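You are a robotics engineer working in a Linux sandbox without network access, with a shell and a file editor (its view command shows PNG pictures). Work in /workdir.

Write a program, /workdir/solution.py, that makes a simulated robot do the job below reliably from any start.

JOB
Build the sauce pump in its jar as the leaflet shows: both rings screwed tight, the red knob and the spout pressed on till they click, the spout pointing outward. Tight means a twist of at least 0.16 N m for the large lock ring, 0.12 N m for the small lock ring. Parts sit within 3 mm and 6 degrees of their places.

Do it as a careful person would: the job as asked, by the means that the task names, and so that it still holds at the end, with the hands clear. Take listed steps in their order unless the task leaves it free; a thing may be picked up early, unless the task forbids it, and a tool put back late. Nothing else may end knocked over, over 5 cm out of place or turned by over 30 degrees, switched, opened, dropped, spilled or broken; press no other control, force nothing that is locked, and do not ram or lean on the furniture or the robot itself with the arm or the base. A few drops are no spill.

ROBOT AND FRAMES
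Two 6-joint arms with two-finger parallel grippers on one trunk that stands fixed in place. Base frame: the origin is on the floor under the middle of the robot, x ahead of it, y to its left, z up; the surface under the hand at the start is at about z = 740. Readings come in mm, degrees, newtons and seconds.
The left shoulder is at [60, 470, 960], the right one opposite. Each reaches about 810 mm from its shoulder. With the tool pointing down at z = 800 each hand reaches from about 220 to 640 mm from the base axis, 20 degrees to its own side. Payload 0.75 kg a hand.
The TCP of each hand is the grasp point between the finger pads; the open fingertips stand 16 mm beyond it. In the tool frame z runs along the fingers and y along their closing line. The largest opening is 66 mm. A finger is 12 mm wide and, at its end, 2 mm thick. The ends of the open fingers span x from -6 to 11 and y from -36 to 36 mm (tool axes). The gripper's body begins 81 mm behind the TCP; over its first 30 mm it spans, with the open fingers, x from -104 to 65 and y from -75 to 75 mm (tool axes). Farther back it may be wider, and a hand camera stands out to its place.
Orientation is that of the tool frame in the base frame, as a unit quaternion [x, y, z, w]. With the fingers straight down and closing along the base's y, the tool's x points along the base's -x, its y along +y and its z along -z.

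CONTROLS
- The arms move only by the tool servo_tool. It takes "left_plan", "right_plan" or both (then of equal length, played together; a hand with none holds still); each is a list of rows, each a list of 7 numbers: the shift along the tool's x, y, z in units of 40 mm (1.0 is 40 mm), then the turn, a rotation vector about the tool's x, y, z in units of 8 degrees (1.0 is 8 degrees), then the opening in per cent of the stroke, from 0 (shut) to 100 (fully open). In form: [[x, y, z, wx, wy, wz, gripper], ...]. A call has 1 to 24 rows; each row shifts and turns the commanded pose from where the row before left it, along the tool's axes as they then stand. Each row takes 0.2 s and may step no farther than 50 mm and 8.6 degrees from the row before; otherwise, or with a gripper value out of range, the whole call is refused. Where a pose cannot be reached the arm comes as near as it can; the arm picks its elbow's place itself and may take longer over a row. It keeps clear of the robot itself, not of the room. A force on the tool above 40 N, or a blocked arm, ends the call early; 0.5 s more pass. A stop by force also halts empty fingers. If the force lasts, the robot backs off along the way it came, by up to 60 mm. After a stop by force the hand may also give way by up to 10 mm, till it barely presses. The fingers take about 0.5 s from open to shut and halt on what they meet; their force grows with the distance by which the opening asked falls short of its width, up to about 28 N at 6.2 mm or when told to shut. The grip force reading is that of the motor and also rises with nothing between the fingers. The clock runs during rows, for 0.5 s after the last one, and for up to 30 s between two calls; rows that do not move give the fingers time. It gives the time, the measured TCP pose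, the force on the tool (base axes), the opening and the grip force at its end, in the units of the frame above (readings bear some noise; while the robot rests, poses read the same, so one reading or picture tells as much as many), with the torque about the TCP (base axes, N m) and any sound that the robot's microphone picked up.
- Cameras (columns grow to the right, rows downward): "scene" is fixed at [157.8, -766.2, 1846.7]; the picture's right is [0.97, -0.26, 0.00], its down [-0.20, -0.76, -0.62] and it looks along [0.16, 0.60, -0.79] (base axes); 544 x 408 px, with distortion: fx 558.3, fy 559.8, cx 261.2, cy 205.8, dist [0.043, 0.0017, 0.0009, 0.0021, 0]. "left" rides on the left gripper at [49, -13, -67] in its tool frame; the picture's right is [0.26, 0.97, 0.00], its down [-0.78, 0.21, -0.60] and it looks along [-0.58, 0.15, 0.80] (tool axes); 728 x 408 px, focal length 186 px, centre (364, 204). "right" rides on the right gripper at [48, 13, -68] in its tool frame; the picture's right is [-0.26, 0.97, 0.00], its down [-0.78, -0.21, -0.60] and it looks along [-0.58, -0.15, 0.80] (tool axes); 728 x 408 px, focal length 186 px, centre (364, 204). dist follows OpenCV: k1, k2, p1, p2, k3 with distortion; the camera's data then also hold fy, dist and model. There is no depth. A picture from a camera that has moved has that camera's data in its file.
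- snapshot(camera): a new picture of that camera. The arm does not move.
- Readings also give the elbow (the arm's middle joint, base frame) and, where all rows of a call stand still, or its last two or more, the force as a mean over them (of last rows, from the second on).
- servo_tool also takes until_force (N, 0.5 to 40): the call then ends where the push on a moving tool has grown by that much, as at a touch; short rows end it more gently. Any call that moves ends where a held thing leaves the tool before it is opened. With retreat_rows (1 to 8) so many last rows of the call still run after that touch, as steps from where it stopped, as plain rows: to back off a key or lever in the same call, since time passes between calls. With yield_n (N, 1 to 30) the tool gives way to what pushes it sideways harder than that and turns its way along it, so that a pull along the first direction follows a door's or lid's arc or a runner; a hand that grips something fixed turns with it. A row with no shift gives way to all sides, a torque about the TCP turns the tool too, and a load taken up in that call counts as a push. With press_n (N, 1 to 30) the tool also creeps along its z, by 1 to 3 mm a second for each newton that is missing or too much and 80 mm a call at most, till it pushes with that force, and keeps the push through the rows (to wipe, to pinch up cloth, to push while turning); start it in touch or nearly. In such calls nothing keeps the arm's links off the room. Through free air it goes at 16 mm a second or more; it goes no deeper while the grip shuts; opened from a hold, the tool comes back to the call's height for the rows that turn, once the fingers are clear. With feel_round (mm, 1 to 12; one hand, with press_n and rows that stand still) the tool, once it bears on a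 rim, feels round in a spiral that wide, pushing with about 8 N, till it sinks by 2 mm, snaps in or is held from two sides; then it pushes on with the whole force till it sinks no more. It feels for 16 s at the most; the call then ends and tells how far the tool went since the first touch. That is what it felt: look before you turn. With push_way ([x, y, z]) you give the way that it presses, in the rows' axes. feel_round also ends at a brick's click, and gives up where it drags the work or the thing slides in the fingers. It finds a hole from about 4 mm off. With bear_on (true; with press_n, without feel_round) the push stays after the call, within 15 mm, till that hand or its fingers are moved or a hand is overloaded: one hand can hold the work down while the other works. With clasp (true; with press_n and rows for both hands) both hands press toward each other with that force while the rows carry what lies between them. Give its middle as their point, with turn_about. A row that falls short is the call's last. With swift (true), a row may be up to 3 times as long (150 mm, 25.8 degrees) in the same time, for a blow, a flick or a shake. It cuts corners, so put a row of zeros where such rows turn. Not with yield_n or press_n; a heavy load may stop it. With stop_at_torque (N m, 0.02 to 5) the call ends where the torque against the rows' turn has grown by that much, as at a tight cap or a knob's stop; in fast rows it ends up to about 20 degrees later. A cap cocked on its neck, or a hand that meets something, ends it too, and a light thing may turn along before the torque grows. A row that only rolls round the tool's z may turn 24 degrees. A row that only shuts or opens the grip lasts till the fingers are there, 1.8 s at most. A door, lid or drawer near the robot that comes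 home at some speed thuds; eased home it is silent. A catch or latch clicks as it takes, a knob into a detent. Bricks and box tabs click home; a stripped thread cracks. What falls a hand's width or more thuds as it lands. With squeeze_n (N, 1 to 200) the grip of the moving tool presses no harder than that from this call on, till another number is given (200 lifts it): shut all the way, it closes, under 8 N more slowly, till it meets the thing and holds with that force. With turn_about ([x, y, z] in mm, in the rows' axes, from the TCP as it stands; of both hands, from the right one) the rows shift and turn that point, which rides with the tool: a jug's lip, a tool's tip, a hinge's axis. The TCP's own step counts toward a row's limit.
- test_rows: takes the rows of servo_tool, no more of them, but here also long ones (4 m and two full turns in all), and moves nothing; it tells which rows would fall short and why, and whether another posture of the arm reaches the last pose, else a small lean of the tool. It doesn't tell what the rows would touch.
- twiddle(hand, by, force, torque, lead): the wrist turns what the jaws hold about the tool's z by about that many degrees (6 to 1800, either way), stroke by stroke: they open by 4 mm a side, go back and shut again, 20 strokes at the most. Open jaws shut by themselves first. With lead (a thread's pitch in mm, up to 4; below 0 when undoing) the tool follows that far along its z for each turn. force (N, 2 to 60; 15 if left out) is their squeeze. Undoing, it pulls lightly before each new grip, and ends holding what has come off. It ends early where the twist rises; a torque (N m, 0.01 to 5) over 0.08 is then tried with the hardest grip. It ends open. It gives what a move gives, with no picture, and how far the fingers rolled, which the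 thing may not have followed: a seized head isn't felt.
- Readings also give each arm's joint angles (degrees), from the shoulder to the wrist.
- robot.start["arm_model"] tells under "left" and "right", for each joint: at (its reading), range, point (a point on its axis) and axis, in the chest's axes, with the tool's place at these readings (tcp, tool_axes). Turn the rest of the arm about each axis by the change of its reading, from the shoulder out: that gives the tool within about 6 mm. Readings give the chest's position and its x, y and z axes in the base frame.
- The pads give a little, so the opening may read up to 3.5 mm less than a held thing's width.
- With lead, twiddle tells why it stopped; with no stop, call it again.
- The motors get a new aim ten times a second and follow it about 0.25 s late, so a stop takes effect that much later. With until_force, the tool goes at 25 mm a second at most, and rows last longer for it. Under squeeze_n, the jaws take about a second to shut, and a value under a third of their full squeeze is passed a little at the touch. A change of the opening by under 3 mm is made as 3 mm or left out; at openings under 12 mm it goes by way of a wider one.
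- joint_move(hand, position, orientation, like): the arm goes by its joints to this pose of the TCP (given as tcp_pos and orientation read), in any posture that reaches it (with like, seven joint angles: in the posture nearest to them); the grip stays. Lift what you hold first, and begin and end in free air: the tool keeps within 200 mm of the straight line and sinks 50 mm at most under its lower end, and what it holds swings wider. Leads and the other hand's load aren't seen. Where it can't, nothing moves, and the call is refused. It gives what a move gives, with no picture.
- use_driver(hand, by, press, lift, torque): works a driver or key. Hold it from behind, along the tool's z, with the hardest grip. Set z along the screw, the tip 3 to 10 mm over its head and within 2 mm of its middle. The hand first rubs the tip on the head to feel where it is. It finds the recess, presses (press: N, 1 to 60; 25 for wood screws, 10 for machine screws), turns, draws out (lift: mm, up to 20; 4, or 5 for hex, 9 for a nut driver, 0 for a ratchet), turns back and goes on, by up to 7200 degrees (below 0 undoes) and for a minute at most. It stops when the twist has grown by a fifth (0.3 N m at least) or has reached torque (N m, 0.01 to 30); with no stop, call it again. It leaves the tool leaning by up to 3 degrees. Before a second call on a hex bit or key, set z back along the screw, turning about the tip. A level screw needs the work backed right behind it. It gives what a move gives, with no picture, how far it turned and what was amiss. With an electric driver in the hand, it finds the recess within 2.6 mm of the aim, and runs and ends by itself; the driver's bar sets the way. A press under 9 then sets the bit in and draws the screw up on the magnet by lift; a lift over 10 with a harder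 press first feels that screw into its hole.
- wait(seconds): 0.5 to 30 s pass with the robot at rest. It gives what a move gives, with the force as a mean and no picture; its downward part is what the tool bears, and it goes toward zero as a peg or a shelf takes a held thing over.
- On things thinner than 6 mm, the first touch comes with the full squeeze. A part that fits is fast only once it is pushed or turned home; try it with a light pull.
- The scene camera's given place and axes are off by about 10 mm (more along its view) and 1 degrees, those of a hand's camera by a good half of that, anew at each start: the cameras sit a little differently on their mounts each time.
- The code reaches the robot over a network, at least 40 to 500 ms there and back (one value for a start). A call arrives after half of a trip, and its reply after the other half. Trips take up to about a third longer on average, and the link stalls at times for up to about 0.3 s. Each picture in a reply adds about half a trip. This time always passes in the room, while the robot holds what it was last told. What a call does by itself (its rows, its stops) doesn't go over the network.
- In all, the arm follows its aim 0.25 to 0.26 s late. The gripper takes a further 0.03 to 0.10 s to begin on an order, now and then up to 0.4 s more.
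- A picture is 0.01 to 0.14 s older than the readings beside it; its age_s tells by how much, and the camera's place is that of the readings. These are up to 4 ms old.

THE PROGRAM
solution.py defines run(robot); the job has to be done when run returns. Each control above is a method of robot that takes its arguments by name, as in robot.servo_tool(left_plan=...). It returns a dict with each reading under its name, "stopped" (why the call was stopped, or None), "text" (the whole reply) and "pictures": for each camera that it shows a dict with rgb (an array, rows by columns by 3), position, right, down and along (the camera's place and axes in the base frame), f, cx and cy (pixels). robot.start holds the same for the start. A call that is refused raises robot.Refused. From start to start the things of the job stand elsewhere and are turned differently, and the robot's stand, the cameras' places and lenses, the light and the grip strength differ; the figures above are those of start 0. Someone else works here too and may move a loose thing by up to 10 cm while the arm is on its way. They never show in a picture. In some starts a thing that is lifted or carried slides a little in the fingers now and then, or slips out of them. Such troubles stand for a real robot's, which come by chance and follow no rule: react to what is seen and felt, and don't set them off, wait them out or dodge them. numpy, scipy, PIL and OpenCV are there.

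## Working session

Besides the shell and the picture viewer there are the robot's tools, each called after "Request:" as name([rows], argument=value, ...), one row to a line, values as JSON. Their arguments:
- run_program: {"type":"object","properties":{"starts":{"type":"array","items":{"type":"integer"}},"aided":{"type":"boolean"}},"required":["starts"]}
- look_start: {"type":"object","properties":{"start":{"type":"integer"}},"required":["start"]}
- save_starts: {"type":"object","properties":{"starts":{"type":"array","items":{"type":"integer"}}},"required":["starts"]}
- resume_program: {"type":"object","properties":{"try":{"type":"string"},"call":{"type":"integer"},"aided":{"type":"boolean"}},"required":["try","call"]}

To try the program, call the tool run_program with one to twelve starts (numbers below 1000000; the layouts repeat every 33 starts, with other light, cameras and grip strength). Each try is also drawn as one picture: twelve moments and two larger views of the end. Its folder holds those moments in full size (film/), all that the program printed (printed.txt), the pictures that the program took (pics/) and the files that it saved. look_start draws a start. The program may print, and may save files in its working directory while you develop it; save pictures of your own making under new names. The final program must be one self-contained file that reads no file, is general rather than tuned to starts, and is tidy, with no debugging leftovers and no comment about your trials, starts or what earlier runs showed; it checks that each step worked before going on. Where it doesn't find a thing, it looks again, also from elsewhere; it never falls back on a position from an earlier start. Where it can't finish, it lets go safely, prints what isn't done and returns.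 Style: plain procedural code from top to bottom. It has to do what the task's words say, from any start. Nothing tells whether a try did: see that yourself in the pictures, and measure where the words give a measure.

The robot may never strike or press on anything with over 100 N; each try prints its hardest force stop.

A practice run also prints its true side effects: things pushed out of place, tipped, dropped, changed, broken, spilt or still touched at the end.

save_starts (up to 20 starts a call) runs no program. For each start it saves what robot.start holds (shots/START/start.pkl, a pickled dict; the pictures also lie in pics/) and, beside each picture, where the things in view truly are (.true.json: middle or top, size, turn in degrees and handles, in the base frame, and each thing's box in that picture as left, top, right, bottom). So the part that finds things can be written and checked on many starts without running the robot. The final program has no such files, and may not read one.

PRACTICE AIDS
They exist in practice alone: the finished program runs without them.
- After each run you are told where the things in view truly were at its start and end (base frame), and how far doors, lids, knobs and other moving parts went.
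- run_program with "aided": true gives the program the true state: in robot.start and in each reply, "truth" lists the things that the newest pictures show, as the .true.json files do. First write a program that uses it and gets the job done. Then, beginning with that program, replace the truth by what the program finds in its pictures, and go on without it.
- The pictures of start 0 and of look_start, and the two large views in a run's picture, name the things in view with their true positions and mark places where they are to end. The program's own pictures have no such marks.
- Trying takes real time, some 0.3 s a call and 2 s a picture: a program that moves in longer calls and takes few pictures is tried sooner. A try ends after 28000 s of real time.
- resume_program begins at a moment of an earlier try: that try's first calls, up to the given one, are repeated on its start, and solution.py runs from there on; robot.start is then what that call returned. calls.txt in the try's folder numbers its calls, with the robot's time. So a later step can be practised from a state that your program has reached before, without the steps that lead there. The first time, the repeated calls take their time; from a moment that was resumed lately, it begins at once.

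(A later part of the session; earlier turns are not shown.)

```bash
cd /workdir; cat src/i_build.py
```

```text
# ---------------------------------------------------------------- building

BODY_IN_JAR, ROD_TOP = 16.0, 197.5
# The steps of the leaflet. For each part, on the pump body: its tube, the heights at which it has to find
# its way in, the height at which it is let go and the height at which it ends.
STEPS = {
    "body": (0, [96], 0, 0),
    "large ball": (LARGE_TUBE, [TUBE_TOP], 136, 15.5),
    "small ball": (SMALL_TUBE, [TUBE_TOP], 136, 85),
    "spring": (LARGE_TUBE, [TUBE_TOP], 112, 37.5),
    "rod": (LARGE_TUBE, [TUBE_TOP], 84, 82.5),
    "lid": (0, [ROD_TOP, TUBE_TOP - 5, 97], 90, 90),
    "bush": (LARGE_TUBE, [ROD_TOP, TUBE_TOP], 124.7, 124.7),
    "large ring": (LARGE_TUBE, [ROD_TOP, 136], 119, 112),
    "small ring": (SMALL_TUBE, [TUBE_TOP], 119, 112),
    "first collar": (LARGE_TUBE, [ROD_TOP], 148.5, 147.5),
    "second collar": (LARGE_TUBE, [ROD_TOP], 158.8, 157.8),
    "spout": (SMALL_TUBE, [TUBE_TOP], 118, 116),
    "knob": (LARGE_TUBE, [ROD_TOP], 190, 186),
}
TIGHT = {"large ring": 0.16, "small ring": 0.12}
# Holds on the pump: the height on the part, its width there and the headings of the hand. The spout is turned
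# by its collar, and pressed with the fingertips bearing on top of that.
SPOUT_COLLAR = (27, 22, (0, 180))
PRESSED = {"spout": (39.5, 12, (0, 180)), "knob": (10, 40, range(0, 360, 30))}
ROOMY = ("body", "large ball", "small ball")


def pump_frame():
    return places["body"] if "body" in built else places["jar"] @ upright(0, 0, BODY_IN_JAR)


def station_of(name, height, yaw=0.0):
    """The pose of a part on its way in; at the end the lid follows the jar."""
    pose = pump_frame() @ upright(STEPS[name][0], 0, height, yaw)
    if name == "lid" and height < 110:
        pose = upright(*places["jar"][:2, 3], pose[2, 3], yaw_of(pose) + wrap(2 * (yaw_of(places["jar"]) - yaw_of(pose))) / 2)
    return pose


def height_of(name):
    return places[name][2, 3] - pump_frame()[2, 3]


def yaw_on_pump(pose):
    return wrap(yaw_of(pose) - yaw_of(pump_frame()))


def pump_shape(*more):
    """The tubes and what sits fast on them as one shape in the pump's frame, and the names of these parts."""
    names = [name for name in built if name in ("body", "bush", *TIGHT, *more)] or ["jar"]
    joined = {"solids": [], "sides": [], "lines": []}
    for name in names:
        pose = inverse(pump_frame()) @ places[name]
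        joined["lines"] += [apply(pose, line) for line in SHAPES[name]["lines"]]
        for key in ("solids", "sides"):
            joined[key] += [solid(*(apply(pose, ring) for ring in piece["rings"])) for piece in SHAPES[name][key]]
    return make_shape(**joined), names


def refit_pump(views, shift):
    """Corrects the place of the jar and of all that is in it; returns the share of its edges that were found, and their number."""
    found = []
    for (shape, names), spread, search in ((pump_shape("lid"), shift, 14), (pump_shape(), 1, 0)):
        before = pump_frame()
        frame = upright(*before[:2, 3], state["table"] + BODY_IN_JAR, yaw_of(before)) if search else before
        correction, share, count = fit_edges(shape, [frame] * len(views), views, [spread, spread, 2 if search else 1, 0, 0, spread / 80], names, search)
        for name in ["jar", *built]:
            places[name] = frame @ correction @ inverse(before) @ places[name]
            for view in views:
                view["things"][name] = places[name], SHAPES[name]["solids"]
        found.append((share, count))
        log('   pump', ps(pump_frame()), 'moved', correction[:3, 3], 'share %.2f n %d' % (share, count))  #dev
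    return found[0]


def viewpoint(hand, pose):
    """A pose near the given one from which the camera sees the pump past the load."""
    arm, found = arms[hand], [(0, pose)]
    side, points, (shape, names) = unit(pose[:3, 1] * [1, 1, 0]), obstacles(), pump_shape()
    for ahead, aside in ((20, 0), (35, 0), (15, 45), (15, -45), (0, 90), (0, -90)):
        tool = shifted(pose, ahead * np.cross(side, UP) + aside * side + 6 * UP)
        if reach_margin(hand, tool) > 1 and room(hand, tool, arm["width"], points) > 5:
            things = {name: (tool @ arm["grip"] if name == arm["load"] else place, SHAPES[name]["solids"]) for name, place in places.items()}
            view = {**state["view"], "tool": tool, "pose": tool @ arm["mount"], "width": arm["width"], "things": things}
            found.append((len(visible_edges(shape, pump_frame(), view, names)) / (1 + abs(aside) / 70 + ahead / 200), tool))
    return max(found, key=lambda item: item[0])[1]


def feel_in(hand):
    """Lets the hand feel round for the opening under its load."""
    way = true_pose(hand)[:3, :3].T @ -UP
    take_readings(state["robot"].servo_tool(**{hand + "_plan": [[0.0] * 7] * 4}, press_n=7, feel_round=4, push_way=way.tolist()))
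    forget_command(hand)


def take_aim(hand, name, yaw):
    """Brings the held part over its place, while the camera checks how it is held and where the pump stands."""
    gate, views = STEPS[name][1][0], []
    go(hand, viewpoint(hand, tool_for(hand, station_of(name, gate + HOVER, yaw))))
    for shift in (3, 1):
        holds(hand)
        views.append(look(hand))
        refit_load(hand, views[-1])
        if shift > 1 or name != "lid":
            share, count = refit_pump(views, shift)
            if count > 30 and share < (0.13 if built else 0.26):
                state["lost"]["jar"] = places["jar"]
                raise RuntimeError("the jar is not where it was")
        move(hand, tool_for(hand, station_of(name, gate + 11 + 2 * shift, yaw)), stride=15)


def insert(hand, name, yaw):
    """Lowers the held part, past each edge on its way, to where it is let go; False if it sticks."""
    _, gates, release, _ = STEPS[name]
    TAG[0] = 'put ' + name  #dev
    take_aim(hand, name, yaw)
    tip = arms[hand]["grip"][:3, 3]
    for gate in gates:
        settle(hand, tool_for(hand, station_of(name, gate + 5, yaw)), tip, 1.5 if name in ROOMY else 0.6, (4,) if gate == gates[0] else (14, 5))
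        say_gate(name, hand, gate)  #dev
        holds(hand)
        if release > gate:
            return True
        move(hand, aim_at(hand, tool_for(hand, station_of(name, max(gate - 10, release), yaw)), tip), stride=7, force=0 * UP)
        log('   past gate %.1f' % height_of(name), arms[hand]["force"])  #dev
        if gate - release > 7 and height_of(name) > gate - 3.5:
            feel_in(hand)
            log('   felt %.1f' % height_of(name), arms[hand]["force"]); say_truth(name)  #dev
            if height_of(name) > gate - 3:
                return False
    if name == "lid":
        return work_in(hand)
    for force in (1, 4):
        move(hand, aim_at(hand, tool_for(hand, station_of(name, release, yaw)), tip), stride=9, force=-force * UP)
        log('   down %.1f' % height_of(name), arms[hand]["force"]); say_truth(name)  #dev
        if height_of(name) < release + 3:
            return True
    return height_of(name) < release + 6


def work_in(hand):
    """Stirs the lid round on the jar's rim, with a light push, till its lip is in all round."""
    seat, angles = STEPS["lid"][3], np.arange(1, 21) * np.pi / 5
    sizes = np.minimum(np.minimum(angles, angles[-1] - angles) / 1.9, 1)
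    for slack in (2, 4.5):
        middle = station_of("lid", height_of("lid"))
        move(hand, *(tool_for(hand, middle @ upright(5 * size * np.cos(angle), 5 * size * np.sin(angle), 0, 0.07 * size * np.sin(1.5 * angle)))
                     for size, angle in zip(sizes, angles)), stride=10, force=np.array([0.01, 0, -4]))
        move(hand, aim_at(hand, tool_for(hand, station_of("lid", seat)), arms[hand]["grip"][:3, 3]), stride=7, force=-3 * UP)
        log('   worked %.1f' % height_of("lid"), arms[hand]["force"]); say_truth("lid")  #dev
        if height_of("lid") < seat + slack:
            return True
    return False


def press_home(hand):
    """Pushes the held part down, harder and harder, till it clicks."""
    start, name = true_pose(hand), arms[hand]["load"]
    for force in (6, 12, 16, 20, 23, 26, 29):
        if name in state["clicked"] or move(hand, shifted(start, (true_pose(hand) - start)[2, 3] * UP), force=-force * UP):
            break
        log('   pushed', force, state["reply"].get("heard"), height_of(name), arms[hand]["force"])  #dev
    move(hand, shifted(start, (true_pose(hand) - start)[2, 3] * UP), force=0 * UP)


# ---------------------------------------------------------------- checking each step

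def seat_of(name, yaw=0.0):
    """Where a part should be by now: the rings rest higher till they are screwed down."""
    return station_of(name, STEPS[name][3] + 6 * (name in TIGHT and name not in built), yaw)


def sits(name, slack):
    """Whether the part, as it was last seen, is in its place and no higher than by the slack."""
    off = places[name][:3, 3] - seat_of(name)[:3, 3]
    return np.hypot(*off[:2]) < 6 and -6.5 < off[2] < slack and tilt_of(places[name]) < max(8, 1.7 * slack)


def two_views(hand):
    """Pictures from where the hand has drawn back to, and from a little farther on."""
    views, pose = [look(hand)], true_pose(hand)
    move(hand, raised(hand, shifted(pose, 45 * unit(np.cross(pose[:3, 1], UP))), pose[2, 3] + 10))
    return views + [look(hand)]


def other_seats(name, pose):
    """How else a part may sit there: the spout turned in its tube, a loose ring cocked on it."""
    if name == "spout":
        return turns_of(pose, range(10, 360, 10))
    if name in TIGHT and name not in built:
        return [turned @ nudge(make_pose(SHAPES[name]["middle"]), [0, 0, 5, 0.19, 0, 0]) for turned in turns_of(pose, range(0, 360, 60))]
    return []


def seen_on_pump(name, views):
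    """Corrects the place of a part on the pump; False if it does not show there."""
    on_pump = inverse(pump_frame()) @ places[name]
    refit_pump(views, 2)
    before = places[name] = pump_frame() @ on_pump
    spread = [0.7, 0.7, 4, 0.015, 0.015, 0 if name in ROUND else 0.01 if name == "lid" else 0.06]
    found = [(refit(name, views, [2, 2, 3, 0.02, 0.02, 0.03] if name == "body" else spread), places[name])]
    for pose in other_seats(name, before) if found[0][0] < 0.3 else []:
        places[name] = pose
        found.append((0.85 * refit(name, views, spread), places[name]))
    share, pose = max(found, key=lambda item: item[0])
    places[name] = pose if share >= 0.24 else before
    log('   SEAT', name, '%.1f' % (pose[2, 3] - seat_of(name)[2, 3]), 'tilt %.1f' % tilt_of(pose), 'share %.2f' % share, 'yaw %.1f' % np.degrees(yaw_on_pump(pose))); say_truth(name, 'jar', 'body')  #dev
    return share >= 0.24


def seen_inside(name):
    """Looks straight down a tube, where a ball or the spring shows much darker than the rim."""
    top, points = station_of(name, TUBE_TOP)[:3, 3], obstacles()
    hand = nearest_hand(top)
    eye = arms[hand]["mount"][:3, 3]
    pose = min((make_pose(top + 112 * UP - rotation @ eye, rotation) for rotation in map(pointing, ANY)),
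               key=lambda pose: pose_cost(hand, pose, 0, arms[hand]["width"], points))
    TAG[0] = 'peek ' + name  #dev
    make_way(hand)
    go(hand, pose)
    settle(hand, pose, eye, 2)
    view = look(hand)
    refit_pump([view], 2)
    rim = apply(station_of(name, TUBE_TOP), circle(16.4 if STEPS[name][0] == LARGE_TUBE else 10.2, 0))
    rim, inside = (sample(tones(view), project(view, points)[None])[0, :, 0]
                   for points in (rim, apply(seat_of(name), SHAPES[name]["corners"] * [0.85, 0.85, 0.8])))
    log('   INSIDE', name, np.percentile(inside, [25, 50]) - np.median(rim)); say_truth(name)  #dev
    return np.percentile(inside, 25) < np.median(rim) - (0.8 if name == "spring" else 1.1)


# ---------------------------------------------------------------- the steps

def make_reachable(name, onward):
    """Moves a part, or what stands in its way, so that it can be taken better; False if nothing can be moved."""
    log('RELAY', name)  #dev
    return (any(park(name, between=between, onward=onward) for between in (name in ROUND, name not in ROUND))
            or park(name, between=True) or any(map(park, loose_neighbours(name, 38))) or park(name))


def take(name):
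    """Picks a part up so that it can go to its place, by way of free spots if need be; returns the hand and its yaw there."""
    _, gates, release, _ = STEPS[name]
    angles = ANY if name in ROUND else {"body": (0, 180), "lid": (0,), "spout": range(-135, 136, 15)}[name]
    state["leeway"] = 0
    for _ in range(8):
        onward = task_for(name, turns_of(station_of(name, release), angles), gates[0] - release)
        way = plan(onward, places[name], np.abs(angles) / 60 * (name == "spout"))
        if way["cost"] < np.inf:
            if pick(name, way):
                return way["hand"], yaw_on_pump(way["goal"])
        elif not make_reachable(name, onward):
            if state["leeway"] > 8:
                break
            state["leeway"] += 4
    raise RuntimeError("the %s cannot be picked up" % name)


def place(name):
    """Takes a part and leaves it in its place on the pump."""
    slack = 2.8 if name == "lid" else 9 if name in TIGHT else 6.5
    if not built:
        place_jar()
    if not sits(name, slack):
        hand, yaw = take(name)
        if not insert(hand, name, yaw):
            lift_clear(hand)
            if not insert(hand, name, yaw):
                raise RuntimeError("the %s does not go in" % name)
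        if name == "knob":
            press_home(hand)
        let_go(hand)
        places[name] = seat_of(name, yaw)
        if not (seen_inside(name) if name in ENCLOSED else seen_on_pump(name, two_views(hand))):
            lose(name)
            raise RuntimeError("the %s does not show in its place" % name)
    if not sits(name, slack):
        raise RuntimeError("the %s does not sit right" % name)
    if name == "body":
        places[name] = upright(*places[name][:3, 3], yaw_of(places[name]))
    else:
        places[name] = seat_of(name, yaw_on_pump(places[name]))
    built.append(name)


def free_arc(hand, name, point, opening):
    """The hand upright over the point at the start of its widest free turn, and that turn in degrees."""
    points, start = obstacles(name, "body"), make_pose(point, pointing(0))
    start = start @ upright(0, 0, 0, np.radians(-160) - readings_for(hand, start)[5])
    best, run = (start, 0), 0
    for angle in range(0, 321, 10):
        pose = start @ upright(0, 0, 0, np.radians(angle))
        run = run + 10 if reach_margin(hand, shifted(pose, 30 * UP)) > 0 and room(hand, pose, opening, points) > -3 else 0
        best = max(best, (pose @ upright(0, 0, 0, np.radians(10 - run)), run - 10), key=lambda found: found[1])
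    return best


def stroke(hand, name, arc):
    """Turns a ring by up to the arc and rolls back open; returns how far it turned and whether it took the full twist."""
    before = arms[hand]["joints"][5]
    if abs(set_opening(hand, 0, squeeze_n=20) - GRIPS[name][1]) > 5:
        raise RuntimeError("the %s is not between the fingers" % name)
    rest = state["reply"][hand + "_moment"][2]  #dev
    stopped = roll(hand, arc, 16, stop_at_torque=1.4 * TIGHT[name])
    log('   stroke %.0f' % np.degrees(arms[hand]["joints"][5] - before), stopped, 'moment', rest, state["reply"][hand + "_moment"], arms[hand]["force"], arms[hand]["width"]); say_truth(name, 'jar')  #dev
    tight = False
    if stopped:
        set_opening(hand, 0, squeeze_n=200)
    for _ in range(16 if stopped else 0):
        roll(hand, 1.5, 1)
        log('   more %.1f' % np.degrees(arms[hand]["joints"][5] - before), state["reply"][hand + "_moment"])  #dev
        tight = state["reply"][hand + "_moment"][2] > TIGHT[name] + 0.14
        if tight:
            break
    turned = np.degrees(arms[hand]["joints"][5] - before)
    set_opening(hand, GRIPS[name][1] + 10)
    roll(hand, -turned, 23)
    return turned, tight


def screw(name):
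    """Turns a ring down stroke by stroke until it takes well over the twist that counts as tight."""
    opening, height, rise = {"large ring": (57, 142, 85), "small ring": (43, 133, 45)}[name]
    hand = nearest_hand(places[name][:3, 3])
    start, arc = free_arc(hand, name, station_of(name, height)[:3, 3], opening)
    TAG[0] = 'screw ' + name; log('SCREW', name, hand, arc)  #dev
    if arc < 40:
        raise RuntimeError("there is no room to turn the %s" % name)
    make_way(hand)
    arms[hand]["opening"] = opening
    go(hand, raised(hand, start, start[2, 3] + rise))
    move(hand, shifted(start, 35 * UP), stride=15)
    refit_pump([look(hand)], 2)
    start[:3, 3] = station_of(name, height)[:3, 3]
    total, stops = 0, 0
    for count in range(1700 // arc + 2):
        settle(hand, start, 0 * UP, 1.3, () if count else (20, 6))
        turned, tight = stroke(hand, name, arc)
        total, stops = total + turned, stops + 1 if tight else 0
        # A stop that comes before the thread can have ended is tried once more.
        if stops >= (2 if total < 900 else 1):
            break
    back_off(hand, rise)
    places[name] = seat_of(name)
    log('   total %.0f' % total)  #dev
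    down = seen_on_pump(name, two_views(hand)) and sits(name, 4.7)
    places[name] = seat_of(name)
    if not stops or not (down or total > 900):
        raise RuntimeError("the %s does not get tight" % name)


def take_on_pump(name, hold, poses):
    """Grips a part on the pump from above, so that it can be brought into each of the poses; returns the hand."""
    height, width, headings = hold
    points, ways = obstacles(name), []
    for hand in HANDS:
        for heading, lean in [(heading, lean) for heading in headings for lean in (0, 12, -12, 24, -24)]:
            grasp = grasp_at([0, 0, height], pointing(heading, lean))
            cost = max(pose_cost(hand, pose @ grasp, hover_rise(name, poses[0], grasp) - 8, width + 14, points) for pose in poses)
            unbroken = all(abs(np.diff([readings_for(hand, pose @ grasp)[5] for pose in poses])) < 1)
            ways.append((cost + abs(lean) / 8 if unbroken else np.inf, hand, grasp))
    cost, hand, grasp = min(ways, key=lambda way: way[0])
    TAG[0] = 'press ' + name; log('PRESS', name, hand, cost, ps(poses[0] @ grasp))  #dev
    if cost == np.inf:
        state["leeway"] += 2
        raise RuntimeError("the %s cannot be taken from above" % name)
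    make_way(hand)
    rise, arms[hand]["opening"] = hover_rise(name, poses[0], grasp) - 6, min(width + 27, STROKE)
    go(hand, shifted(places[name] @ grasp, rise * UP))
    views = [look(hand)]
    refit_pump(views, 2)
    refit(name, views, [1, 1, 1.5, 0.03, 0.03, 0.01 * (name == "spout")])
    settle(hand, places[name] @ grasp, within=0.8, heights=(0.65 * rise, 0.33 * rise, 5))
    grip(hand, name, grasp, width)
    refit_load(hand, look(hand))
    return hand


def leave_on_pump(hand, name):
    let_go(hand)
    places[name] = seat_of(name, yaw_on_pump(places[name]))
    seen_on_pump(name, two_views(hand))


def outward_turn():
    """The poses through which the spout turns in its tube till it points outward."""
    yaw = yaw_on_pump(places["spout"])
    return [station_of("spout", height_of("spout"), part) for part in np.linspace(yaw, 0, int(abs(yaw) / 0.25) + 2)]


def turn_outward():
    """Turns the loose spout till it is seen to point outward; once it has clicked it turns no more."""
    for limit in (1.6, 2.2, 3, 4):
        if abs(yaw_on_pump(places["spout"])) < np.radians(limit):
            return
        hand = take_on_pump("spout", SPOUT_COLLAR, outward_turn())
        move(hand, *(tool_for(hand, pose) for pose in outward_turn()[1:]), stride=8, force=-2 * UP)
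        leave_on_pump(hand, "spout")
    raise RuntimeError("the spout does not point outward")


def press_on(name):
    """Takes the loose spout or knob from above and presses it on."""
    if name not in state["clicked"]:
        if name == "spout":
            turn_outward()
        hand = take_on_pump(name, PRESSED[name], [station_of(name, height_of(name), yaw_on_pump(places[name]))])
        press_home(hand)
        leave_on_pump(hand, name)
    if name not in state["clicked"]:
        raise RuntimeError("the %s has not clicked" % name)
    if name == "spout" and abs(yaw_on_pump(places[name])) > np.radians(7):
        raise RuntimeError("the spout is fixed askew")


# ---------------------------------------------------------------- after a mishap

def put_aside(hand):
    """Sets the load down on a free spot: the right way up if that can be done, else as it hangs."""
    name, points = arms[hand]["load"], obstacles()
    for lying in (bench_rests(name), [lowered(name, places[name][:3, :3])]):
        for poses in islice(free_spots(name, lying), 40):
            costs = [putting_cost(hand, name, tool_for(hand, pose), 4, arms[hand]["span"], points) for pose in poses]
            if min(costs) < np.inf:
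                return set_down(hand, poses[np.argmin(costs)])
    raise RuntimeError("there is no place to set the %s down" % name)


def free_hands():
    """Sets down what the hands still hold, and draws them back."""
    for hand in HANDS:
        arm, name = arms[hand], arms[hand]["load"]
        if name and name not in built:
            set_opening(hand, 0)
            if in_fingers(hand):
                lift_clear(hand)
                refit_load(hand, look(hand))
                put_aside(hand)
            else:
                lose(name)
        arm["load"] = None
        if not arm["opening"]:
            set_opening(hand, arm["width"] + 11, rows=2)
        if room(hand, true_pose(hand), arm["width"], obstacles()) < 20 or true_pose(hand)[2, 3] < state["table"] + 150:
            back_off(hand, 70)


def find_jar_again():
    """Finds the jar after it has been moved; what is in it has gone along."""
    height = 260 if built else 165
    if refit_pump(views_round(middle_of("jar"), height), 3)[0] < (0.27 if built else 0.42):
        before = places["jar"]
        search("jar", middle_of("jar"), height)
        if np.cos(yaw_of(places["jar"]) - yaw_of(before)) < 0:
            places["jar"] = places["jar"] @ upright(0, 0, 0, np.pi)
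        for name in built:
            places[name] = places["jar"] @ inverse(before) @ places[name]


def find_again(name, last):
    """Finds a thing that has gone astray; a part that was last over its place may have dropped into it."""
    if name in places:
        return find_jar_again()
    if "jar" in places and name == list(STEPS)[len(built)] and np.linalg.norm((seat_of(name) - last)[:2, 3]) < 50:
        places[name] = seat_of(name, yaw_on_pump(last))
        if (seen_inside(name) if name in ENCLOSED else seen_on_pump(name, views_round(middle_of(name), 165))) and sits(name, 12):
            return
        del places[name]
    search(name, middle_of(name, last))


def persist(step, *arguments):
    """Does a step; after a mishap it frees the hands, finds what has gone astray and starts the step over."""
    for attempt in range(6):
        try:
            if attempt:
                free_hands()
            for name, last in list(state["lost"].items()):
                find_again(name, last)
                del state["lost"][name]
            return step(*arguments)
        except (RuntimeError, state["robot"].Refused) as trouble:
            print(trouble)
            log('TROUBLE', trouble)  #dev
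    raise RuntimeError("too many mishaps")


# ---------------------------------------------------------------- the job

def look_round(robot):
    """Calibrates the hand cameras and finds the parts, the mat and what else stands on it."""
    start_arms(robot)
    views = [view_of(hand, robot.start["pictures"][hand]) for hand in HANDS] + survey(FIRST_SURVEY)
    if calibrate(views) < 600:
        views += survey(FIRST_SURVEY[::-1])
        calibrate(views)
    views += survey(SECOND_SURVEY)
    guesses = find_parts(views)
    state["table"] = np.median([pose[2, 3] for name, pose in places.items() if name != "spout"])
    if "spout" in places:
        bed_down("spout")
    find_clutter(views)
    state["lost"] = {name: pose for name, pose in guesses.items() if name != "drying block"}
    if state["lost"]:
        persist(find_clutter, views)
    state["open mat"] = cKDTree(state["free cells"])
    for name in places: log('FOUND', name, ps(places[name])); say_truth(name)  #dev
    checkpoint('survey')  #dev


def run(robot):
    to_do = list(STEPS)
    try:
        look_round(robot)
        for name in STEPS:
            persist(place, name)
            if name in TIGHT:
                persist(screw, name)
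            if name in PRESSED:
                persist(press_on, name)
            to_do.remove(name)
            checkpoint(name)  #dev
    except Exception as trouble:
        log(_tb.format_exc())  #dev
        print("Stopped (%s). Not fitted: %s." % (trouble, ", ".join(to_do)))
        for _ in range(2):
            with suppress(Exception):
                free_hands()
    for hand in HANDS:
        with suppress(Exception):
            go(hand, home_pose(hand))
    if not to_do:
        print("The pump is built.")
```

```bash
cd /workdir; ps aux | grep -E "sim|python" | head; ls -la tmp/sim*; cat dev/build.sh; cat dev/e18.py; cat dev/par.sh
```

```text
agent    13567  0.0  0.1   5260  4172 ?        S    17:25   0:00 /bin/sh dev/par.sh dev/sim.py 99 100 101 102 103 104 105 106 107 108 109 110 111 112 113 114 115 116 117 118 119 120 121 122 123 124 125 126 127 128 129 130 131
agent    13574  0.0  0.0   3528  2408 ?        S    17:25   0:00 xargs -P2 -n1 python3 dev/sim.py
agent    13761  0.0  0.0   4320  2684 ?        S    17:36   0:00 grep -E sim|python
-rw-r--r-- 1 agent agent     0 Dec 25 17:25 tmp/sim.txt
-rw-r--r-- 1 agent agent  2834 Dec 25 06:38 tmp/sim_100.pkl
-rw-r--r-- 1 agent agent 10782 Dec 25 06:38 tmp/sim_100.png
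-rw-r--r-- 1 agent agent  2790 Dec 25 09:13 tmp/sim_101.pkl
-rw-r--r-- 1 agent agent 11183 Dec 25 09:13 tmp/sim_101.png
-rw-r--r-- 1 agent agent  2834 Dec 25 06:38 tmp/sim_103.pkl
-rw-r--r-- 1 agent agent 12319 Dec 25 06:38 tmp/sim_103.png
-rw-r--r-- 1 agent agent  2834 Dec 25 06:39 tmp/sim_104.pkl
-rw-r--r-- 1 agent agent 11784 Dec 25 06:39 tmp/sim_104.png
-rw-r--r-- 1 agent agent  2834 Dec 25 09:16 tmp/sim_105.pkl
-rw-r--r-- 1 agent agent 11100 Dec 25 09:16 tmp/sim_105.png
-rw-r--r-- 1 agent agent  2666 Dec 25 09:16 tmp/sim_110.pkl
-rw-r--r-- 1 agent agent 10644 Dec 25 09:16 tmp/sim_110.png
-rw-r--r-- 1 agent agent  2764 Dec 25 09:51 tmp/sim_111.pkl
-rw-r--r-- 1 agent agent 12566 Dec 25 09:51 tmp/sim_111.png
-rw-r--r-- 1 agent agent  2714 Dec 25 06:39 tmp/sim_113.pkl
-rw-r--r-- 1 agent agent 13628 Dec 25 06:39 tmp/sim_113.png
-rw-r--r-- 1 agent agent  2714 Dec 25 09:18 tmp/sim_114.pkl
-rw-r--r-- 1 agent agent 14003 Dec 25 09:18 tmp/sim_114.png
-rw-r--r-- 1 agent agent  2714 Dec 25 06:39 tmp/sim_117.pkl
-rw-r--r-- 1 agent agent 13340 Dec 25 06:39 tmp/sim_117.png
-rw-r--r-- 1 agent agent  2803 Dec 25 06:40 tmp/sim_118.pkl
-rw-r--r-- 1 agent agent 13533 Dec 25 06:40 tmp/sim_118.png
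-rw-r--r-- 1 agent agent  2714 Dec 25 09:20 tmp/sim_120.pkl
-rw-r--r-- 1 agent agent 13885 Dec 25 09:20 tmp/sim_120.png
-rw-r--r-- 1 agent agent  2790 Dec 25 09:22 tmp/sim_123.pkl
-rw-r--r-- 1 agent agent 11807 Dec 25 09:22 tmp/sim_123.png
-rw-r--r-- 1 agent agent  2714 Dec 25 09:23 tmp/sim_127.pkl
-rw-r--r-- 1 agent agent 15175 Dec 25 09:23 tmp/sim_127.png
-rw-r--r-- 1 agent agent  2714 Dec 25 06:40 tmp/sim_128.pkl
-rw-r--r-- 1 agent agent 15921 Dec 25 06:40 tmp/sim_128.png
-rw-r--r-- 1 agent agent  2714 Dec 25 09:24 tmp/sim_130.pkl
-rw-r--r-- 1 agent agent 14212 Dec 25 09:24 tmp/sim_130.png
-rw-r--r-- 1 agent agent  3948 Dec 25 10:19 tmp/sim_all.txt
#!/bin/sh
cd /workdir; cat src/[a-y]_*.py dev/wrap.py dev/aid.py "$1" > solution.py; python3 -m py_compile solution.py
#!/bin/sh
# par.sh script starts... : runs on two cores
export OMP_NUM_THREADS=1 OPENBLAS_NUM_THREADS=1
s=$1; shift; cd /workdir; echo "$@" | tr ' ' '\n' | xargs -P2 -n1 python3 $s 2>&1 | sort -n -s -k1,1
```

```bash
cd /workdir; cat src/g_hand.py src/h_jar.py
```

```text
# ---------------------------------------------------------------- checking by sight

def refit(name, views, spread, search=14):
    """Corrects the place of a part from pictures; returns the share of its edges that were found."""
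    correction, share, count = fit_edges(SHAPES[name], [places[name]] * len(views), views, spread, [name], search)
    places[name] = places[name] @ correction
    log('   refit', name, ps(places[name]), 'moved', correction[:3, 3], 'share %.2f n %d' % (share, count))  #dev
    return share


def refit_load(hand, view, first=False):
    """Corrects how the load sits between the fingers: they may shift it as they shut, and it may sink or swing in them."""
    arm, name = arms[hand], arms[hand]["load"]
    across, pose = view["tool"][:3, 1], view["tool"] @ arm["grip"]
    ahead = unit(np.cross(across, UP))
    frame = inverse(pose) @ make_pose(apply(view["tool"], PAD), np.column_stack([ahead, across, np.cross(ahead, across)]))
    spread = [1.5, 0.7, 0.4, 0.015, 0.04, 0.02] if first else [0.3, 0.3, 1.5, 0.01, 0.03, 0.01]
    correction, share, count = fit_edges(SHAPES[name], [pose], [view], spread, [name], 14, frame)
    best = 1.25 * share + 0.04
    hold = apply(pose, SHAPES[name]["corners"])[:, 2].max() - apply(view["tool"], PAD)[2]
    slips = [(sunk, 0) for sunk in np.arange(4, min(hold + 6, 27), 3.5)]
    slips += [(sunk, swing) for sunk in (0, 7) for swing in (-0.3, -0.15, 0.15, 0.3)]
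    for sunk, swing in slips if name not in ENCLOSED else []:
        slip = nudge(frame, [0, 0, -sunk, 0, swing, 0])
        spread = [0.3, 0.3, 1.5, 0.01, 0.05 if swing else 0.012, 0.01]
        found, score, _ = fit_edges(SHAPES[name], [pose @ slip], [view], spread, [name], 10, frame)
        if score * (0.92 if swing else 1) > best:
            correction, best = slip @ found, score * (0.92 if swing else 1)
            share = -score  #dev
    c = inverse(frame) @ correction @ frame  #dev
    log('   in hand', name, c[:3, 3], np.degrees(Rotation.from_matrix(c[:3, :3]).as_rotvec()), 'share %.2f n %d' % (share, count))  #dev
    arm["grip"] = arm["grip"] @ correction
    places[name] = true_pose(hand) @ arm["grip"]
    view["things"][name] = places[name], SHAPES[name]["solids"]


def distance_from(name, pose):
    corners = SHAPES[name]["corners"]
    return np.linalg.norm(apply(places[name], corners) - apply(pose, corners), axis=1).max()


def sighted(hand, name):
    """Looks at a part; returns how far it was from its known place, endless if it is not seen near there."""
    before, view = places[name], look(hand)
    share, colour = refit(name, [view], resting_spread(name, 4, 0.7)), match(name, view)
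    log('   sighted', name, 'share %.2f colour %.2f' % (share, colour)); say_truth(name)  #dev
    if share < (0.2 if colour > 0.55 else 0.38):
        places[name] = before
        return np.inf
    return distance_from(name, before)


def nearest_hand(point):
    return min(HANDS, key=lambda hand: np.linalg.norm(point - arms[hand]["shoulder"]))


def view_from(hand, point, height, heading, lean):
    """Takes a picture from over the point, or from as near to that as there is room."""
    points = obstacles()
    for more in range(0, 130, 20):
        pose = raised(hand, make_pose([*point[:2], state["table"]], pointing(heading, lean)), state["table"] + height + more)
        if room(hand, pose, STROKE, points) > 25:
            break
    arms[hand]["opening"] = STROKE
    go(hand, pose)
    return look(hand)


def views_round(point, height):
    """Pictures of a point from several sides."""
    hand = nearest_hand(point)
    outward = unit((point - arms[hand]["shoulder"]) * [1, 1, 0])
    heading = np.degrees(np.arctan2(outward[1], outward[0]))
    make_way(hand)
    return [view_from(hand, point - back * outward + aside * np.cross(UP, outward), height, heading + swing, 15)
            for back, aside, swing in ((110, 0, 0), (50, 70, -35), (50, -70, 35), (0, 0, 0))]


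def best_near(name, point, height):
    """Looks closely all round a point; returns the likeliest place of the thing there, as (score, pose)."""
    found = locate(name, make_scan(views_round(point, height), point[0] + [-140, 140], point[1] + [-140, 140]))[0]
    log('   found', found[0], ps(found[1])); say_truth(name)  #dev
    return found


def search(name, last, height=165):
    """Finds a thing that is not where it was thought to be: close to that point at first, then all over the bench."""
    TAG[0] = 'search ' + name; log('SEARCH', name, last)  #dev
    found, views, tried = [best_near(name, last, height)], [], []
    if found[0][0] < 0.17:
        for hand, side in zip(HANDS, (1, -1)):
            make_way(hand)
            views += [view_from(hand, [x, side * y], max(z, height), -side * heading, lean)
                      for x, y, z, heading, lean, _ in FIRST_SURVEY]
        for _, guess in locate(name, make_scan(views, *BENCH)):
            point = middle_of(name, guess)
            if found[-1][0] < 0.17 and len(tried) < 3 and all(np.linalg.norm(point - other) > 70 for other in tried):
                log('   guess', _, ps(guess))  #dev
                tried.append(point)
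                found.append(best_near(name, point, height))
    score, pose = max(found, key=lambda item: item[0])
    if score < 0.1:
        raise RuntimeError("the %s is not to be seen" % name)
    places[name] = pose
    bed_down(name)


# ---------------------------------------------------------------- taking and setting down

def reach_for(hand, name, grasp, opening):
    """Brings the open fingers round a part; False if it has moved and the grasp has to be chosen anew."""
    rise, planned = hover_rise(name, places[name], grasp), places[name]
    make_way(hand)
    arms[hand]["opening"] = STROKE
    go(hand, shifted(planned @ grasp, rise * UP))
    for k in range(4):
        moved = sighted(hand, name)
        if moved == np.inf:
            search(name, middle_of(name))
        if distance_from(name, planned) > 14:
            return False
        if moved == np.inf:
            make_way(hand)
            go(hand, shifted(places[name] @ grasp, rise * UP))
        if moved == np.inf or k and moved < 2.5:
            arms[hand]["opening"] = min(opening, STROKE)
            settle(hand, places[name] @ grasp, within=1.2, heights=(rise - 18, 5))
            return True
        move(hand, shifted(places[name] @ grasp, (rise - 8) * UP), stride=12)
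    return False


def back_off(hand, height):
    """Draws the open fingers back along themselves, then up."""
    pose = true_pose(hand) @ make_pose([0, 0, -min(height, 45 if lean_of(true_pose(hand)) > 45 else 0)])
    move(hand, pose, raised(hand, pose, true_pose(hand)[2, 3] + height), stride=15)
    renew_command(hand)


def in_fingers(hand):
    return arms[hand]["load"] and -4.5 < arms[hand]["width"] - arms[hand]["span"] < 3


def holds(hand):
    if not in_fingers(hand):
        raise RuntimeError("the %s is not in the fingers" % arms[hand]["load"])


def grip(hand, name, grasp, width):
    set_opening(hand, 0, squeeze_n=200)
    held = inverse(true_pose(hand)) @ places[name]
    arms[hand].update(load=name, span=width, grip=shifted(held, [0, -apply(held @ grasp, PAD)[1], 0]))
    log('   width', arms[hand]["width"], state["reply"][hand + "_finger_force"])  #dev
    holds(hand)


def lift_clear(hand):
    """Lifts the load straight up, off whatever it stands in or on."""
    name = arms[hand]["load"]
    corners, points = apply(places[name], SHAPES[name]["corners"]), obstacles()
    below = cKDTree(apply(places[name], skin(name))[:, :2]).query(points[:, :2])[0] < 5
    rise = points[below, 2].max(initial=0) + 14 - corners[:, 2].min()
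    move(hand, raised(hand, true_pose(hand), true_pose(hand)[2, 3] + max(rise, 26)), stride=12)


def pick(name, way):
    """Takes a part in the planned way; False if it has moved and the way has to be planned anew."""
    hand = way["hand"]
    TAG[0] = 'pick ' + name; log('PICK', name, hand, 'cost %.1f' % way["cost"], ps(places[name] @ way["grasp"]), way["pull"])  #dev
    if not reach_for(hand, name, way["grasp"], way["width"] + 12):
        return False
    grip(hand, name, way["grasp"], way["width"])
    if way["pull"].any():
        move(hand, shifted(true_pose(hand), way["pull"]), stride=5, force=3 * UP)
        log('   pulled', ps(places[name]), arms[hand]["force"]); say_truth(name)  #dev
    lift_clear(hand)
    holds(hand)
    refit_load(hand, look(hand), True)
    return True


def tool_for(hand, pose):
    return pose @ inverse(arms[hand]["grip"])


def let_go(hand):
    set_opening(hand, arms[hand]["width"] + 11, rows=2)
    name, arms[hand]["load"] = arms[hand]["load"], None
    back_off(hand, max(apply(places[name], SHAPES[name]["corners"])[:, 2].max() - true_pose(hand)[2, 3], 0) + 40)


def lose(name):
    state["lost"][name] = places.pop(name)
    state["fallen"].add(name)


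def set_down(hand, goal):
    name = arms[hand]["load"]
    TAG[0] = 'park ' + name; log('PARK', name, ps(goal))  #dev
    go(hand, tool_for(hand, shifted(goal, 24 * UP)))
    holds(hand)
    refit_load(hand, look(hand))
    for height in (13, 5):
        move(hand, tool_for(hand, shifted(goal, height * UP)), stride=10)
    move(hand, tool_for(hand, shifted(goal, -UP)), stride=5, force=-UP)
    log('   set', ps(places[name]), arms[hand]["force"])  #dev
    let_go(hand)
    places[name] = make_pose([*places[name][:2, 3], goal[2, 3]], goal[:3, :3])
    bed_down(name)
    if sighted(hand, name) == np.inf:
        lose(name)
        raise RuntimeError("the %s is not where it was set down" % name)


def shoulder_distances(points):
    return np.array([np.linalg.norm((points - arms[hand]["shoulder"])[..., :2], axis=-1) for hand in HANDS])


def loose_neighbours(name, within):
    others = [other for other in GRIPS if other in places and other != name and other not in built]
    gaps = {other: gap(apply(inverse(places[name]), apply(places[other], skin(other))), SHAPES[name]["bulk"]) for other in others}
    return sorted((other for other in others if gaps[other] < within), key=gaps.get)


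def uppermost(name):
    """The part itself or, if one lies on it, that one."""
    return next((other for other in loose_neighbours(name, 2) if other in ROUND and places[other][2, 3] > places[name][2, 3] + 5), name)


def free_spots(name, lying, keep_out=(), between=False):
    """Lists of poses for the part, lying in one of these ways on the open mat, the best spot first; if asked, between both hands."""
    spots = make_scan([], (240, 620), (-480, 480), 15)["grid"].reshape(-1, 3)
    points = np.vstack([obstacles(name), *keep_out])
    tall = points[points[:, 2] > state["table"] + 70]
    free, roomy = (cKDTree(cloud[:, :2]).query(spots[:, :2])[0] for cloud in (points, tall))
    free -= np.ptp(apply(lying[0], SHAPES[name]["corners"])[:, :2], axis=0).min() / 2
    reach = shoulder_distances(spots).max(0) if between else shoulder_distances(spots).min(0)
    cost = 40 / free.clip(1, 60) + 250 / roomy.clip(1, 130) + (reach / 560) ** 8 + (260 / reach) ** 6
    cost += np.linalg.norm(spots - places[name][:3, 3], axis=1) / 250 + 12 / mat_margin(spots).clip(1, 60)
    cost[(free < 13) | (reach > 700) | (mat_margin(spots) < 15)] = np.inf
    flat = points[points[:, 2] < state["table"] + 140] * [1, 1, 0] + (state["table"] + 8) * UP
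    while cost.min() < np.inf:
        spot = spots[cost.argmin()]
        poses = [shifted(pose, spot - middle_of(name, pose) * [1, 1, 0]) for rest in lying for pose in turns_of(rest)]
        poses = [pose for pose in poses if gap(apply(inverse(pose), flat), SHAPES[name]["bulk"]) > 12]
        poses = [pose for pose in poses if mat_margin(apply(pose, SHAPES[name]["corners"])).min() > 4]
        cost[np.linalg.norm(spots - spot, axis=1) < (45 if poses else 20)] = np.inf
        if poses:
            yield poses


def parking_way(name, lying, keep_out, between, onward):
    """A way to a free spot from which the part can go on as the onward task asks or, with none, can be taken by each hand."""
    best = {"cost": np.inf}
    for count, poses in enumerate(islice(free_spots(name, lying, keep_out, between), 12)):
        if name == "spout" and abs(places[name][2, 1]) > 0.9:
            poses = [pose for pose in poses if pose[2, 1] * places[name][2, 1] > 0]
        task = task_for(name, poses, 4)
        way = plan(task, places[name]) if poses else best
        if way["cost"] < best["cost"] and (onward or between):
            tolls = [plan(onward, pose)["cost"] if onward else sum(plan(task_for(name, [pose], 4, [hand]), pose)["cost"] for hand in HANDS)
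                     for pose in poses[:1 if name in ROUND else None]]
            way = plan(task, places[name], np.array(tolls))
        best = min(best, way, key=lambda found: found["cost"])
        if best["cost"] < (30 if onward or between else 18) + 4 * count:
            break
    return best


def park(name, keep_out=(), between=False, onward=None):
    """Moves a part to a free spot, if asked between both hands; False if there is no way to."""
    for _ in range(4):
        way = parking_way(name, bench_rests(name), keep_out, between, onward)
        if way["cost"] == np.inf and name in state["fallen"] and not (between or onward):
            way = parking_way(name, [lowered(name, places[name][:3, :3])], keep_out, between, onward)
        if way["cost"] == np.inf:
            break
        if pick(name, way):
            set_down(way["hand"], way["goal"])
            return True
    return False


# ---------------------------------------------------------------- bringing the jar within reach

# A hand that points straight down works this far from its shoulder.
UPRIGHT_REACH = 548.0
# For the bulky parts: how far from a shoulder they are easily taken and put, how steeply it gets harder,
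# and what it costs to pass them to the other hand.
BULKY = {"lid": (590, 545, 30, 6), "body": (620, 570, 24, 3)}


def station_cost(jar):
    """How awkward the building is with the jar here, counted in extra moves of a part; endless if a ring could not be turned."""
    tubes = shoulder_distances(apply(jar, [[SMALL_TUBE, 0, 0], [-SMALL_TUBE, 0, 0]])).min(0).max()
    if tubes > UPRIGHT_REACH or mat_margin(apply(jar, SHAPES["jar"]["lines"][0])).min() < -6:
        return np.inf
    names = [name for name in GRIPS if name in places]
    take_within, put_within, steepness, handing_over = np.array([BULKY.get(name, (660, 610, 14, 1.3)) for name in names]).T
    taking = 0.4 * (shoulder_distances(np.array([places[name][:3, 3] for name in names])) / take_within) ** 14
    putting = 0.4 * (shoulder_distances(jar[:3, 3])[:, None] / put_within) ** steepness
    return (tubes / 545) ** 16 + np.minimum((taking + putting).min(0), handing_over + taking.min(0) + putting.min(0)).sum()


def track_of(shift):
    """The space that the jar's base sweeps, in the jar's frame."""
    base = SHAPES["jar"]["lines"][0][:, :2]
    corners = np.vstack([base, base + (shift @ places["jar"][:3, :3])[:2]])
    corners = corners[ConvexHull(corners).vertices]
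    return solid(*(np.column_stack([corners, np.full(len(corners), z)]) for z in (-50.0, 300.0)))


def in_the_way(shift, clouds):
    """The things, given as flat clouds of points in the jar's frame, that the jar would come too near to on its way."""
    track, start, names = [track_of(shift)], [track_of(0 * UP)], []
    for name, cloud in clouds.items():
        passed = gap(cloud, track) < min(gap(cloud, start) - 1, 15)
        if passed or name in GRIPS and gap(cloud - shift @ places["jar"][:3, :3], start) < 22:
            names.append(name)
    return names


def pinch_for(shift):
    """A hand and a grasp on the jar's rim, from which the pull runs through the jar's middle."""
    jar, best = places["jar"], (np.inf, None, None)
    way, points = unit(shift @ jar[:3, :3])[:2], obstacles("jar")
    for axis, half, flat in ((0, 68.5, 22), (1, 43.5, 46)):
        aside = way[1 - axis] * half / max(abs(way[axis]), 1e-3)
        point = np.r_[np.roll([np.sign(way[axis]) * half, np.clip(aside, -flat, flat)], axis), 94]
        for hand in HANDS if abs(aside) < flat + 22 else []:
            for heading in (90 - 90 * axis, 270 - 90 * axis):
                for lean in LEANS:
                    grasp = grasp_at(point, pointing(heading, lean))
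                    cost = sum(pose_cost(hand, shifted(jar, share * shift) @ grasp, rise, 34, points) for share, rise in ((0, 46), (1, 40)))
                    best = min(best, (cost + (lean / 32) ** 2 + max(abs(aside) - flat, 0) / 6, hand, grasp), key=lambda found: found[0])
    return best


def choose_station(movable, slid):
    """Where to slide the jar: the shift, the parts to be moved first, the hand and its grasp; None if it can stay."""
    jar, options = places["jar"], []
    clouds = {"clutter": state["clutter"], **{name: apply(pose, skin(name)[::3]) for name, pose in places.items() if name != "jar"}}
    clouds = {name: apply(inverse(jar), cloud) * [1, 1, 0] for name, cloud in clouds.items()}
    for spot in make_scan([], (270, 520), (-300, 300), 12)["grid"].reshape(-1, 3):
        shift = (spot - jar[:3, 3]) * [1, 1, 0]
        cost = max(station_cost(shifted(jar, shift + miss * unit(shift))) for miss in (-8, 12))
        if cost < np.inf:
            names = in_the_way(shift, clouds)
            if set(names) <= movable:
                options.append((cost + len(names) + np.linalg.norm(shift) / 200 + 1 + 3 * slid, shift, names))
    for cost, shift, names in sorted(options, key=lambda option: option[0]):
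        if cost > station_cost(jar):
            break
        cost, hand, grasp = pinch_for(shift)
        if cost < np.inf:
            return shift, names, hand, grasp
    if station_cost(jar) == np.inf:
        raise RuntimeError("there is no way to bring the jar within reach")
    return None


def slide_jar(hand, grasp, shift):
    """The jar is too heavy to carry: the hand takes part of its weight and draws it along."""
    TAG[0] = 'slide'; log('SLIDE', hand, shift, ps(places["jar"] @ grasp))  #dev
    if not reach_for(hand, "jar", grasp, 30):
        return False
    if set_opening(hand, 0, squeeze_n=200) < 8:
        start, force = true_pose(hand), 9 * UP + 5 * unit(shift)
        for share in np.r_[np.linspace(0, 1, int(np.linalg.norm(shift) / 22) + 2), 1]:
            stopped = move(hand, shifted(start, share * shift), stride=8, force=force)
            miss = start[:3, 3] + share * shift - true_pose(hand)[:3, 3]
            log('   slid %.2f' % share, miss, 'force', force, 'read', arms[hand]["force"], arms[hand]["width"])  #dev
            force = force + 0.15 * miss * [1, 1, 0]
            if stopped or np.linalg.norm(miss) > 50 or not 0.8 < arms[hand]["width"] < 10:
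                break
        move(hand, make_pose([*true_pose(hand)[:2, 3], start[2, 3]], start[:3, :3]), stride=8, force=0 * UP)
        places["jar"] = shifted(places["jar"], (true_pose(hand) - start)[:3, 3] * [1, 1, 0])
    set_opening(hand, 26, rows=2)
    back_off(hand, 50)
    if sighted(hand, "jar") > 14:
        search("jar", middle_of("jar"))
    return True


def fetch_barred_parts():
    """Moves the parts to which the pump, once it stands in the jar, would bar the way."""
    posts = [circle(22 if z < 170 else 12, z, x)[::3] for x in (-33, 33) for z in range(120, 225, 13)]
    pump = apply(places["jar"], np.vstack([skin("jar"), *posts]))
    for name in GRIPS:
        task = {**task_for(name, [places[name]], 4), "around": np.vstack([state["clutter"], pump])}
        if name != "body" and plan(task, places[name])["cost"] == np.inf:
            log('BARRED', name)  #dev
            any(park(name, [pump], between) for between in (True, False))


def place_jar():
    """Clears the way for the jar and slides it to where the hands can work on it."""
    movable, slid = set(GRIPS), False
    for _ in range(16):
        station = choose_station(movable, slid)
        if station is None:
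            return fetch_barred_parts()
        shift, names, hand, grasp = station
        log('STATION', places["jar"][:3, 3] + shift, names, hand)  #dev
        track = [apply(shifted(places["jar"], share * shift), skin("jar")) for share in (0.25, 0.5, 0.75, 1)]
        if not names:
            slid |= slide_jar(hand, grasp, shift)
            continue
        name = uppermost(max(names, key=lambda name: np.ptp(SHAPES[name]["corners"], axis=0).max()))
        if not park(name, track):
            movable.discard(name)
    raise RuntimeError("the jar is not within reach")
```

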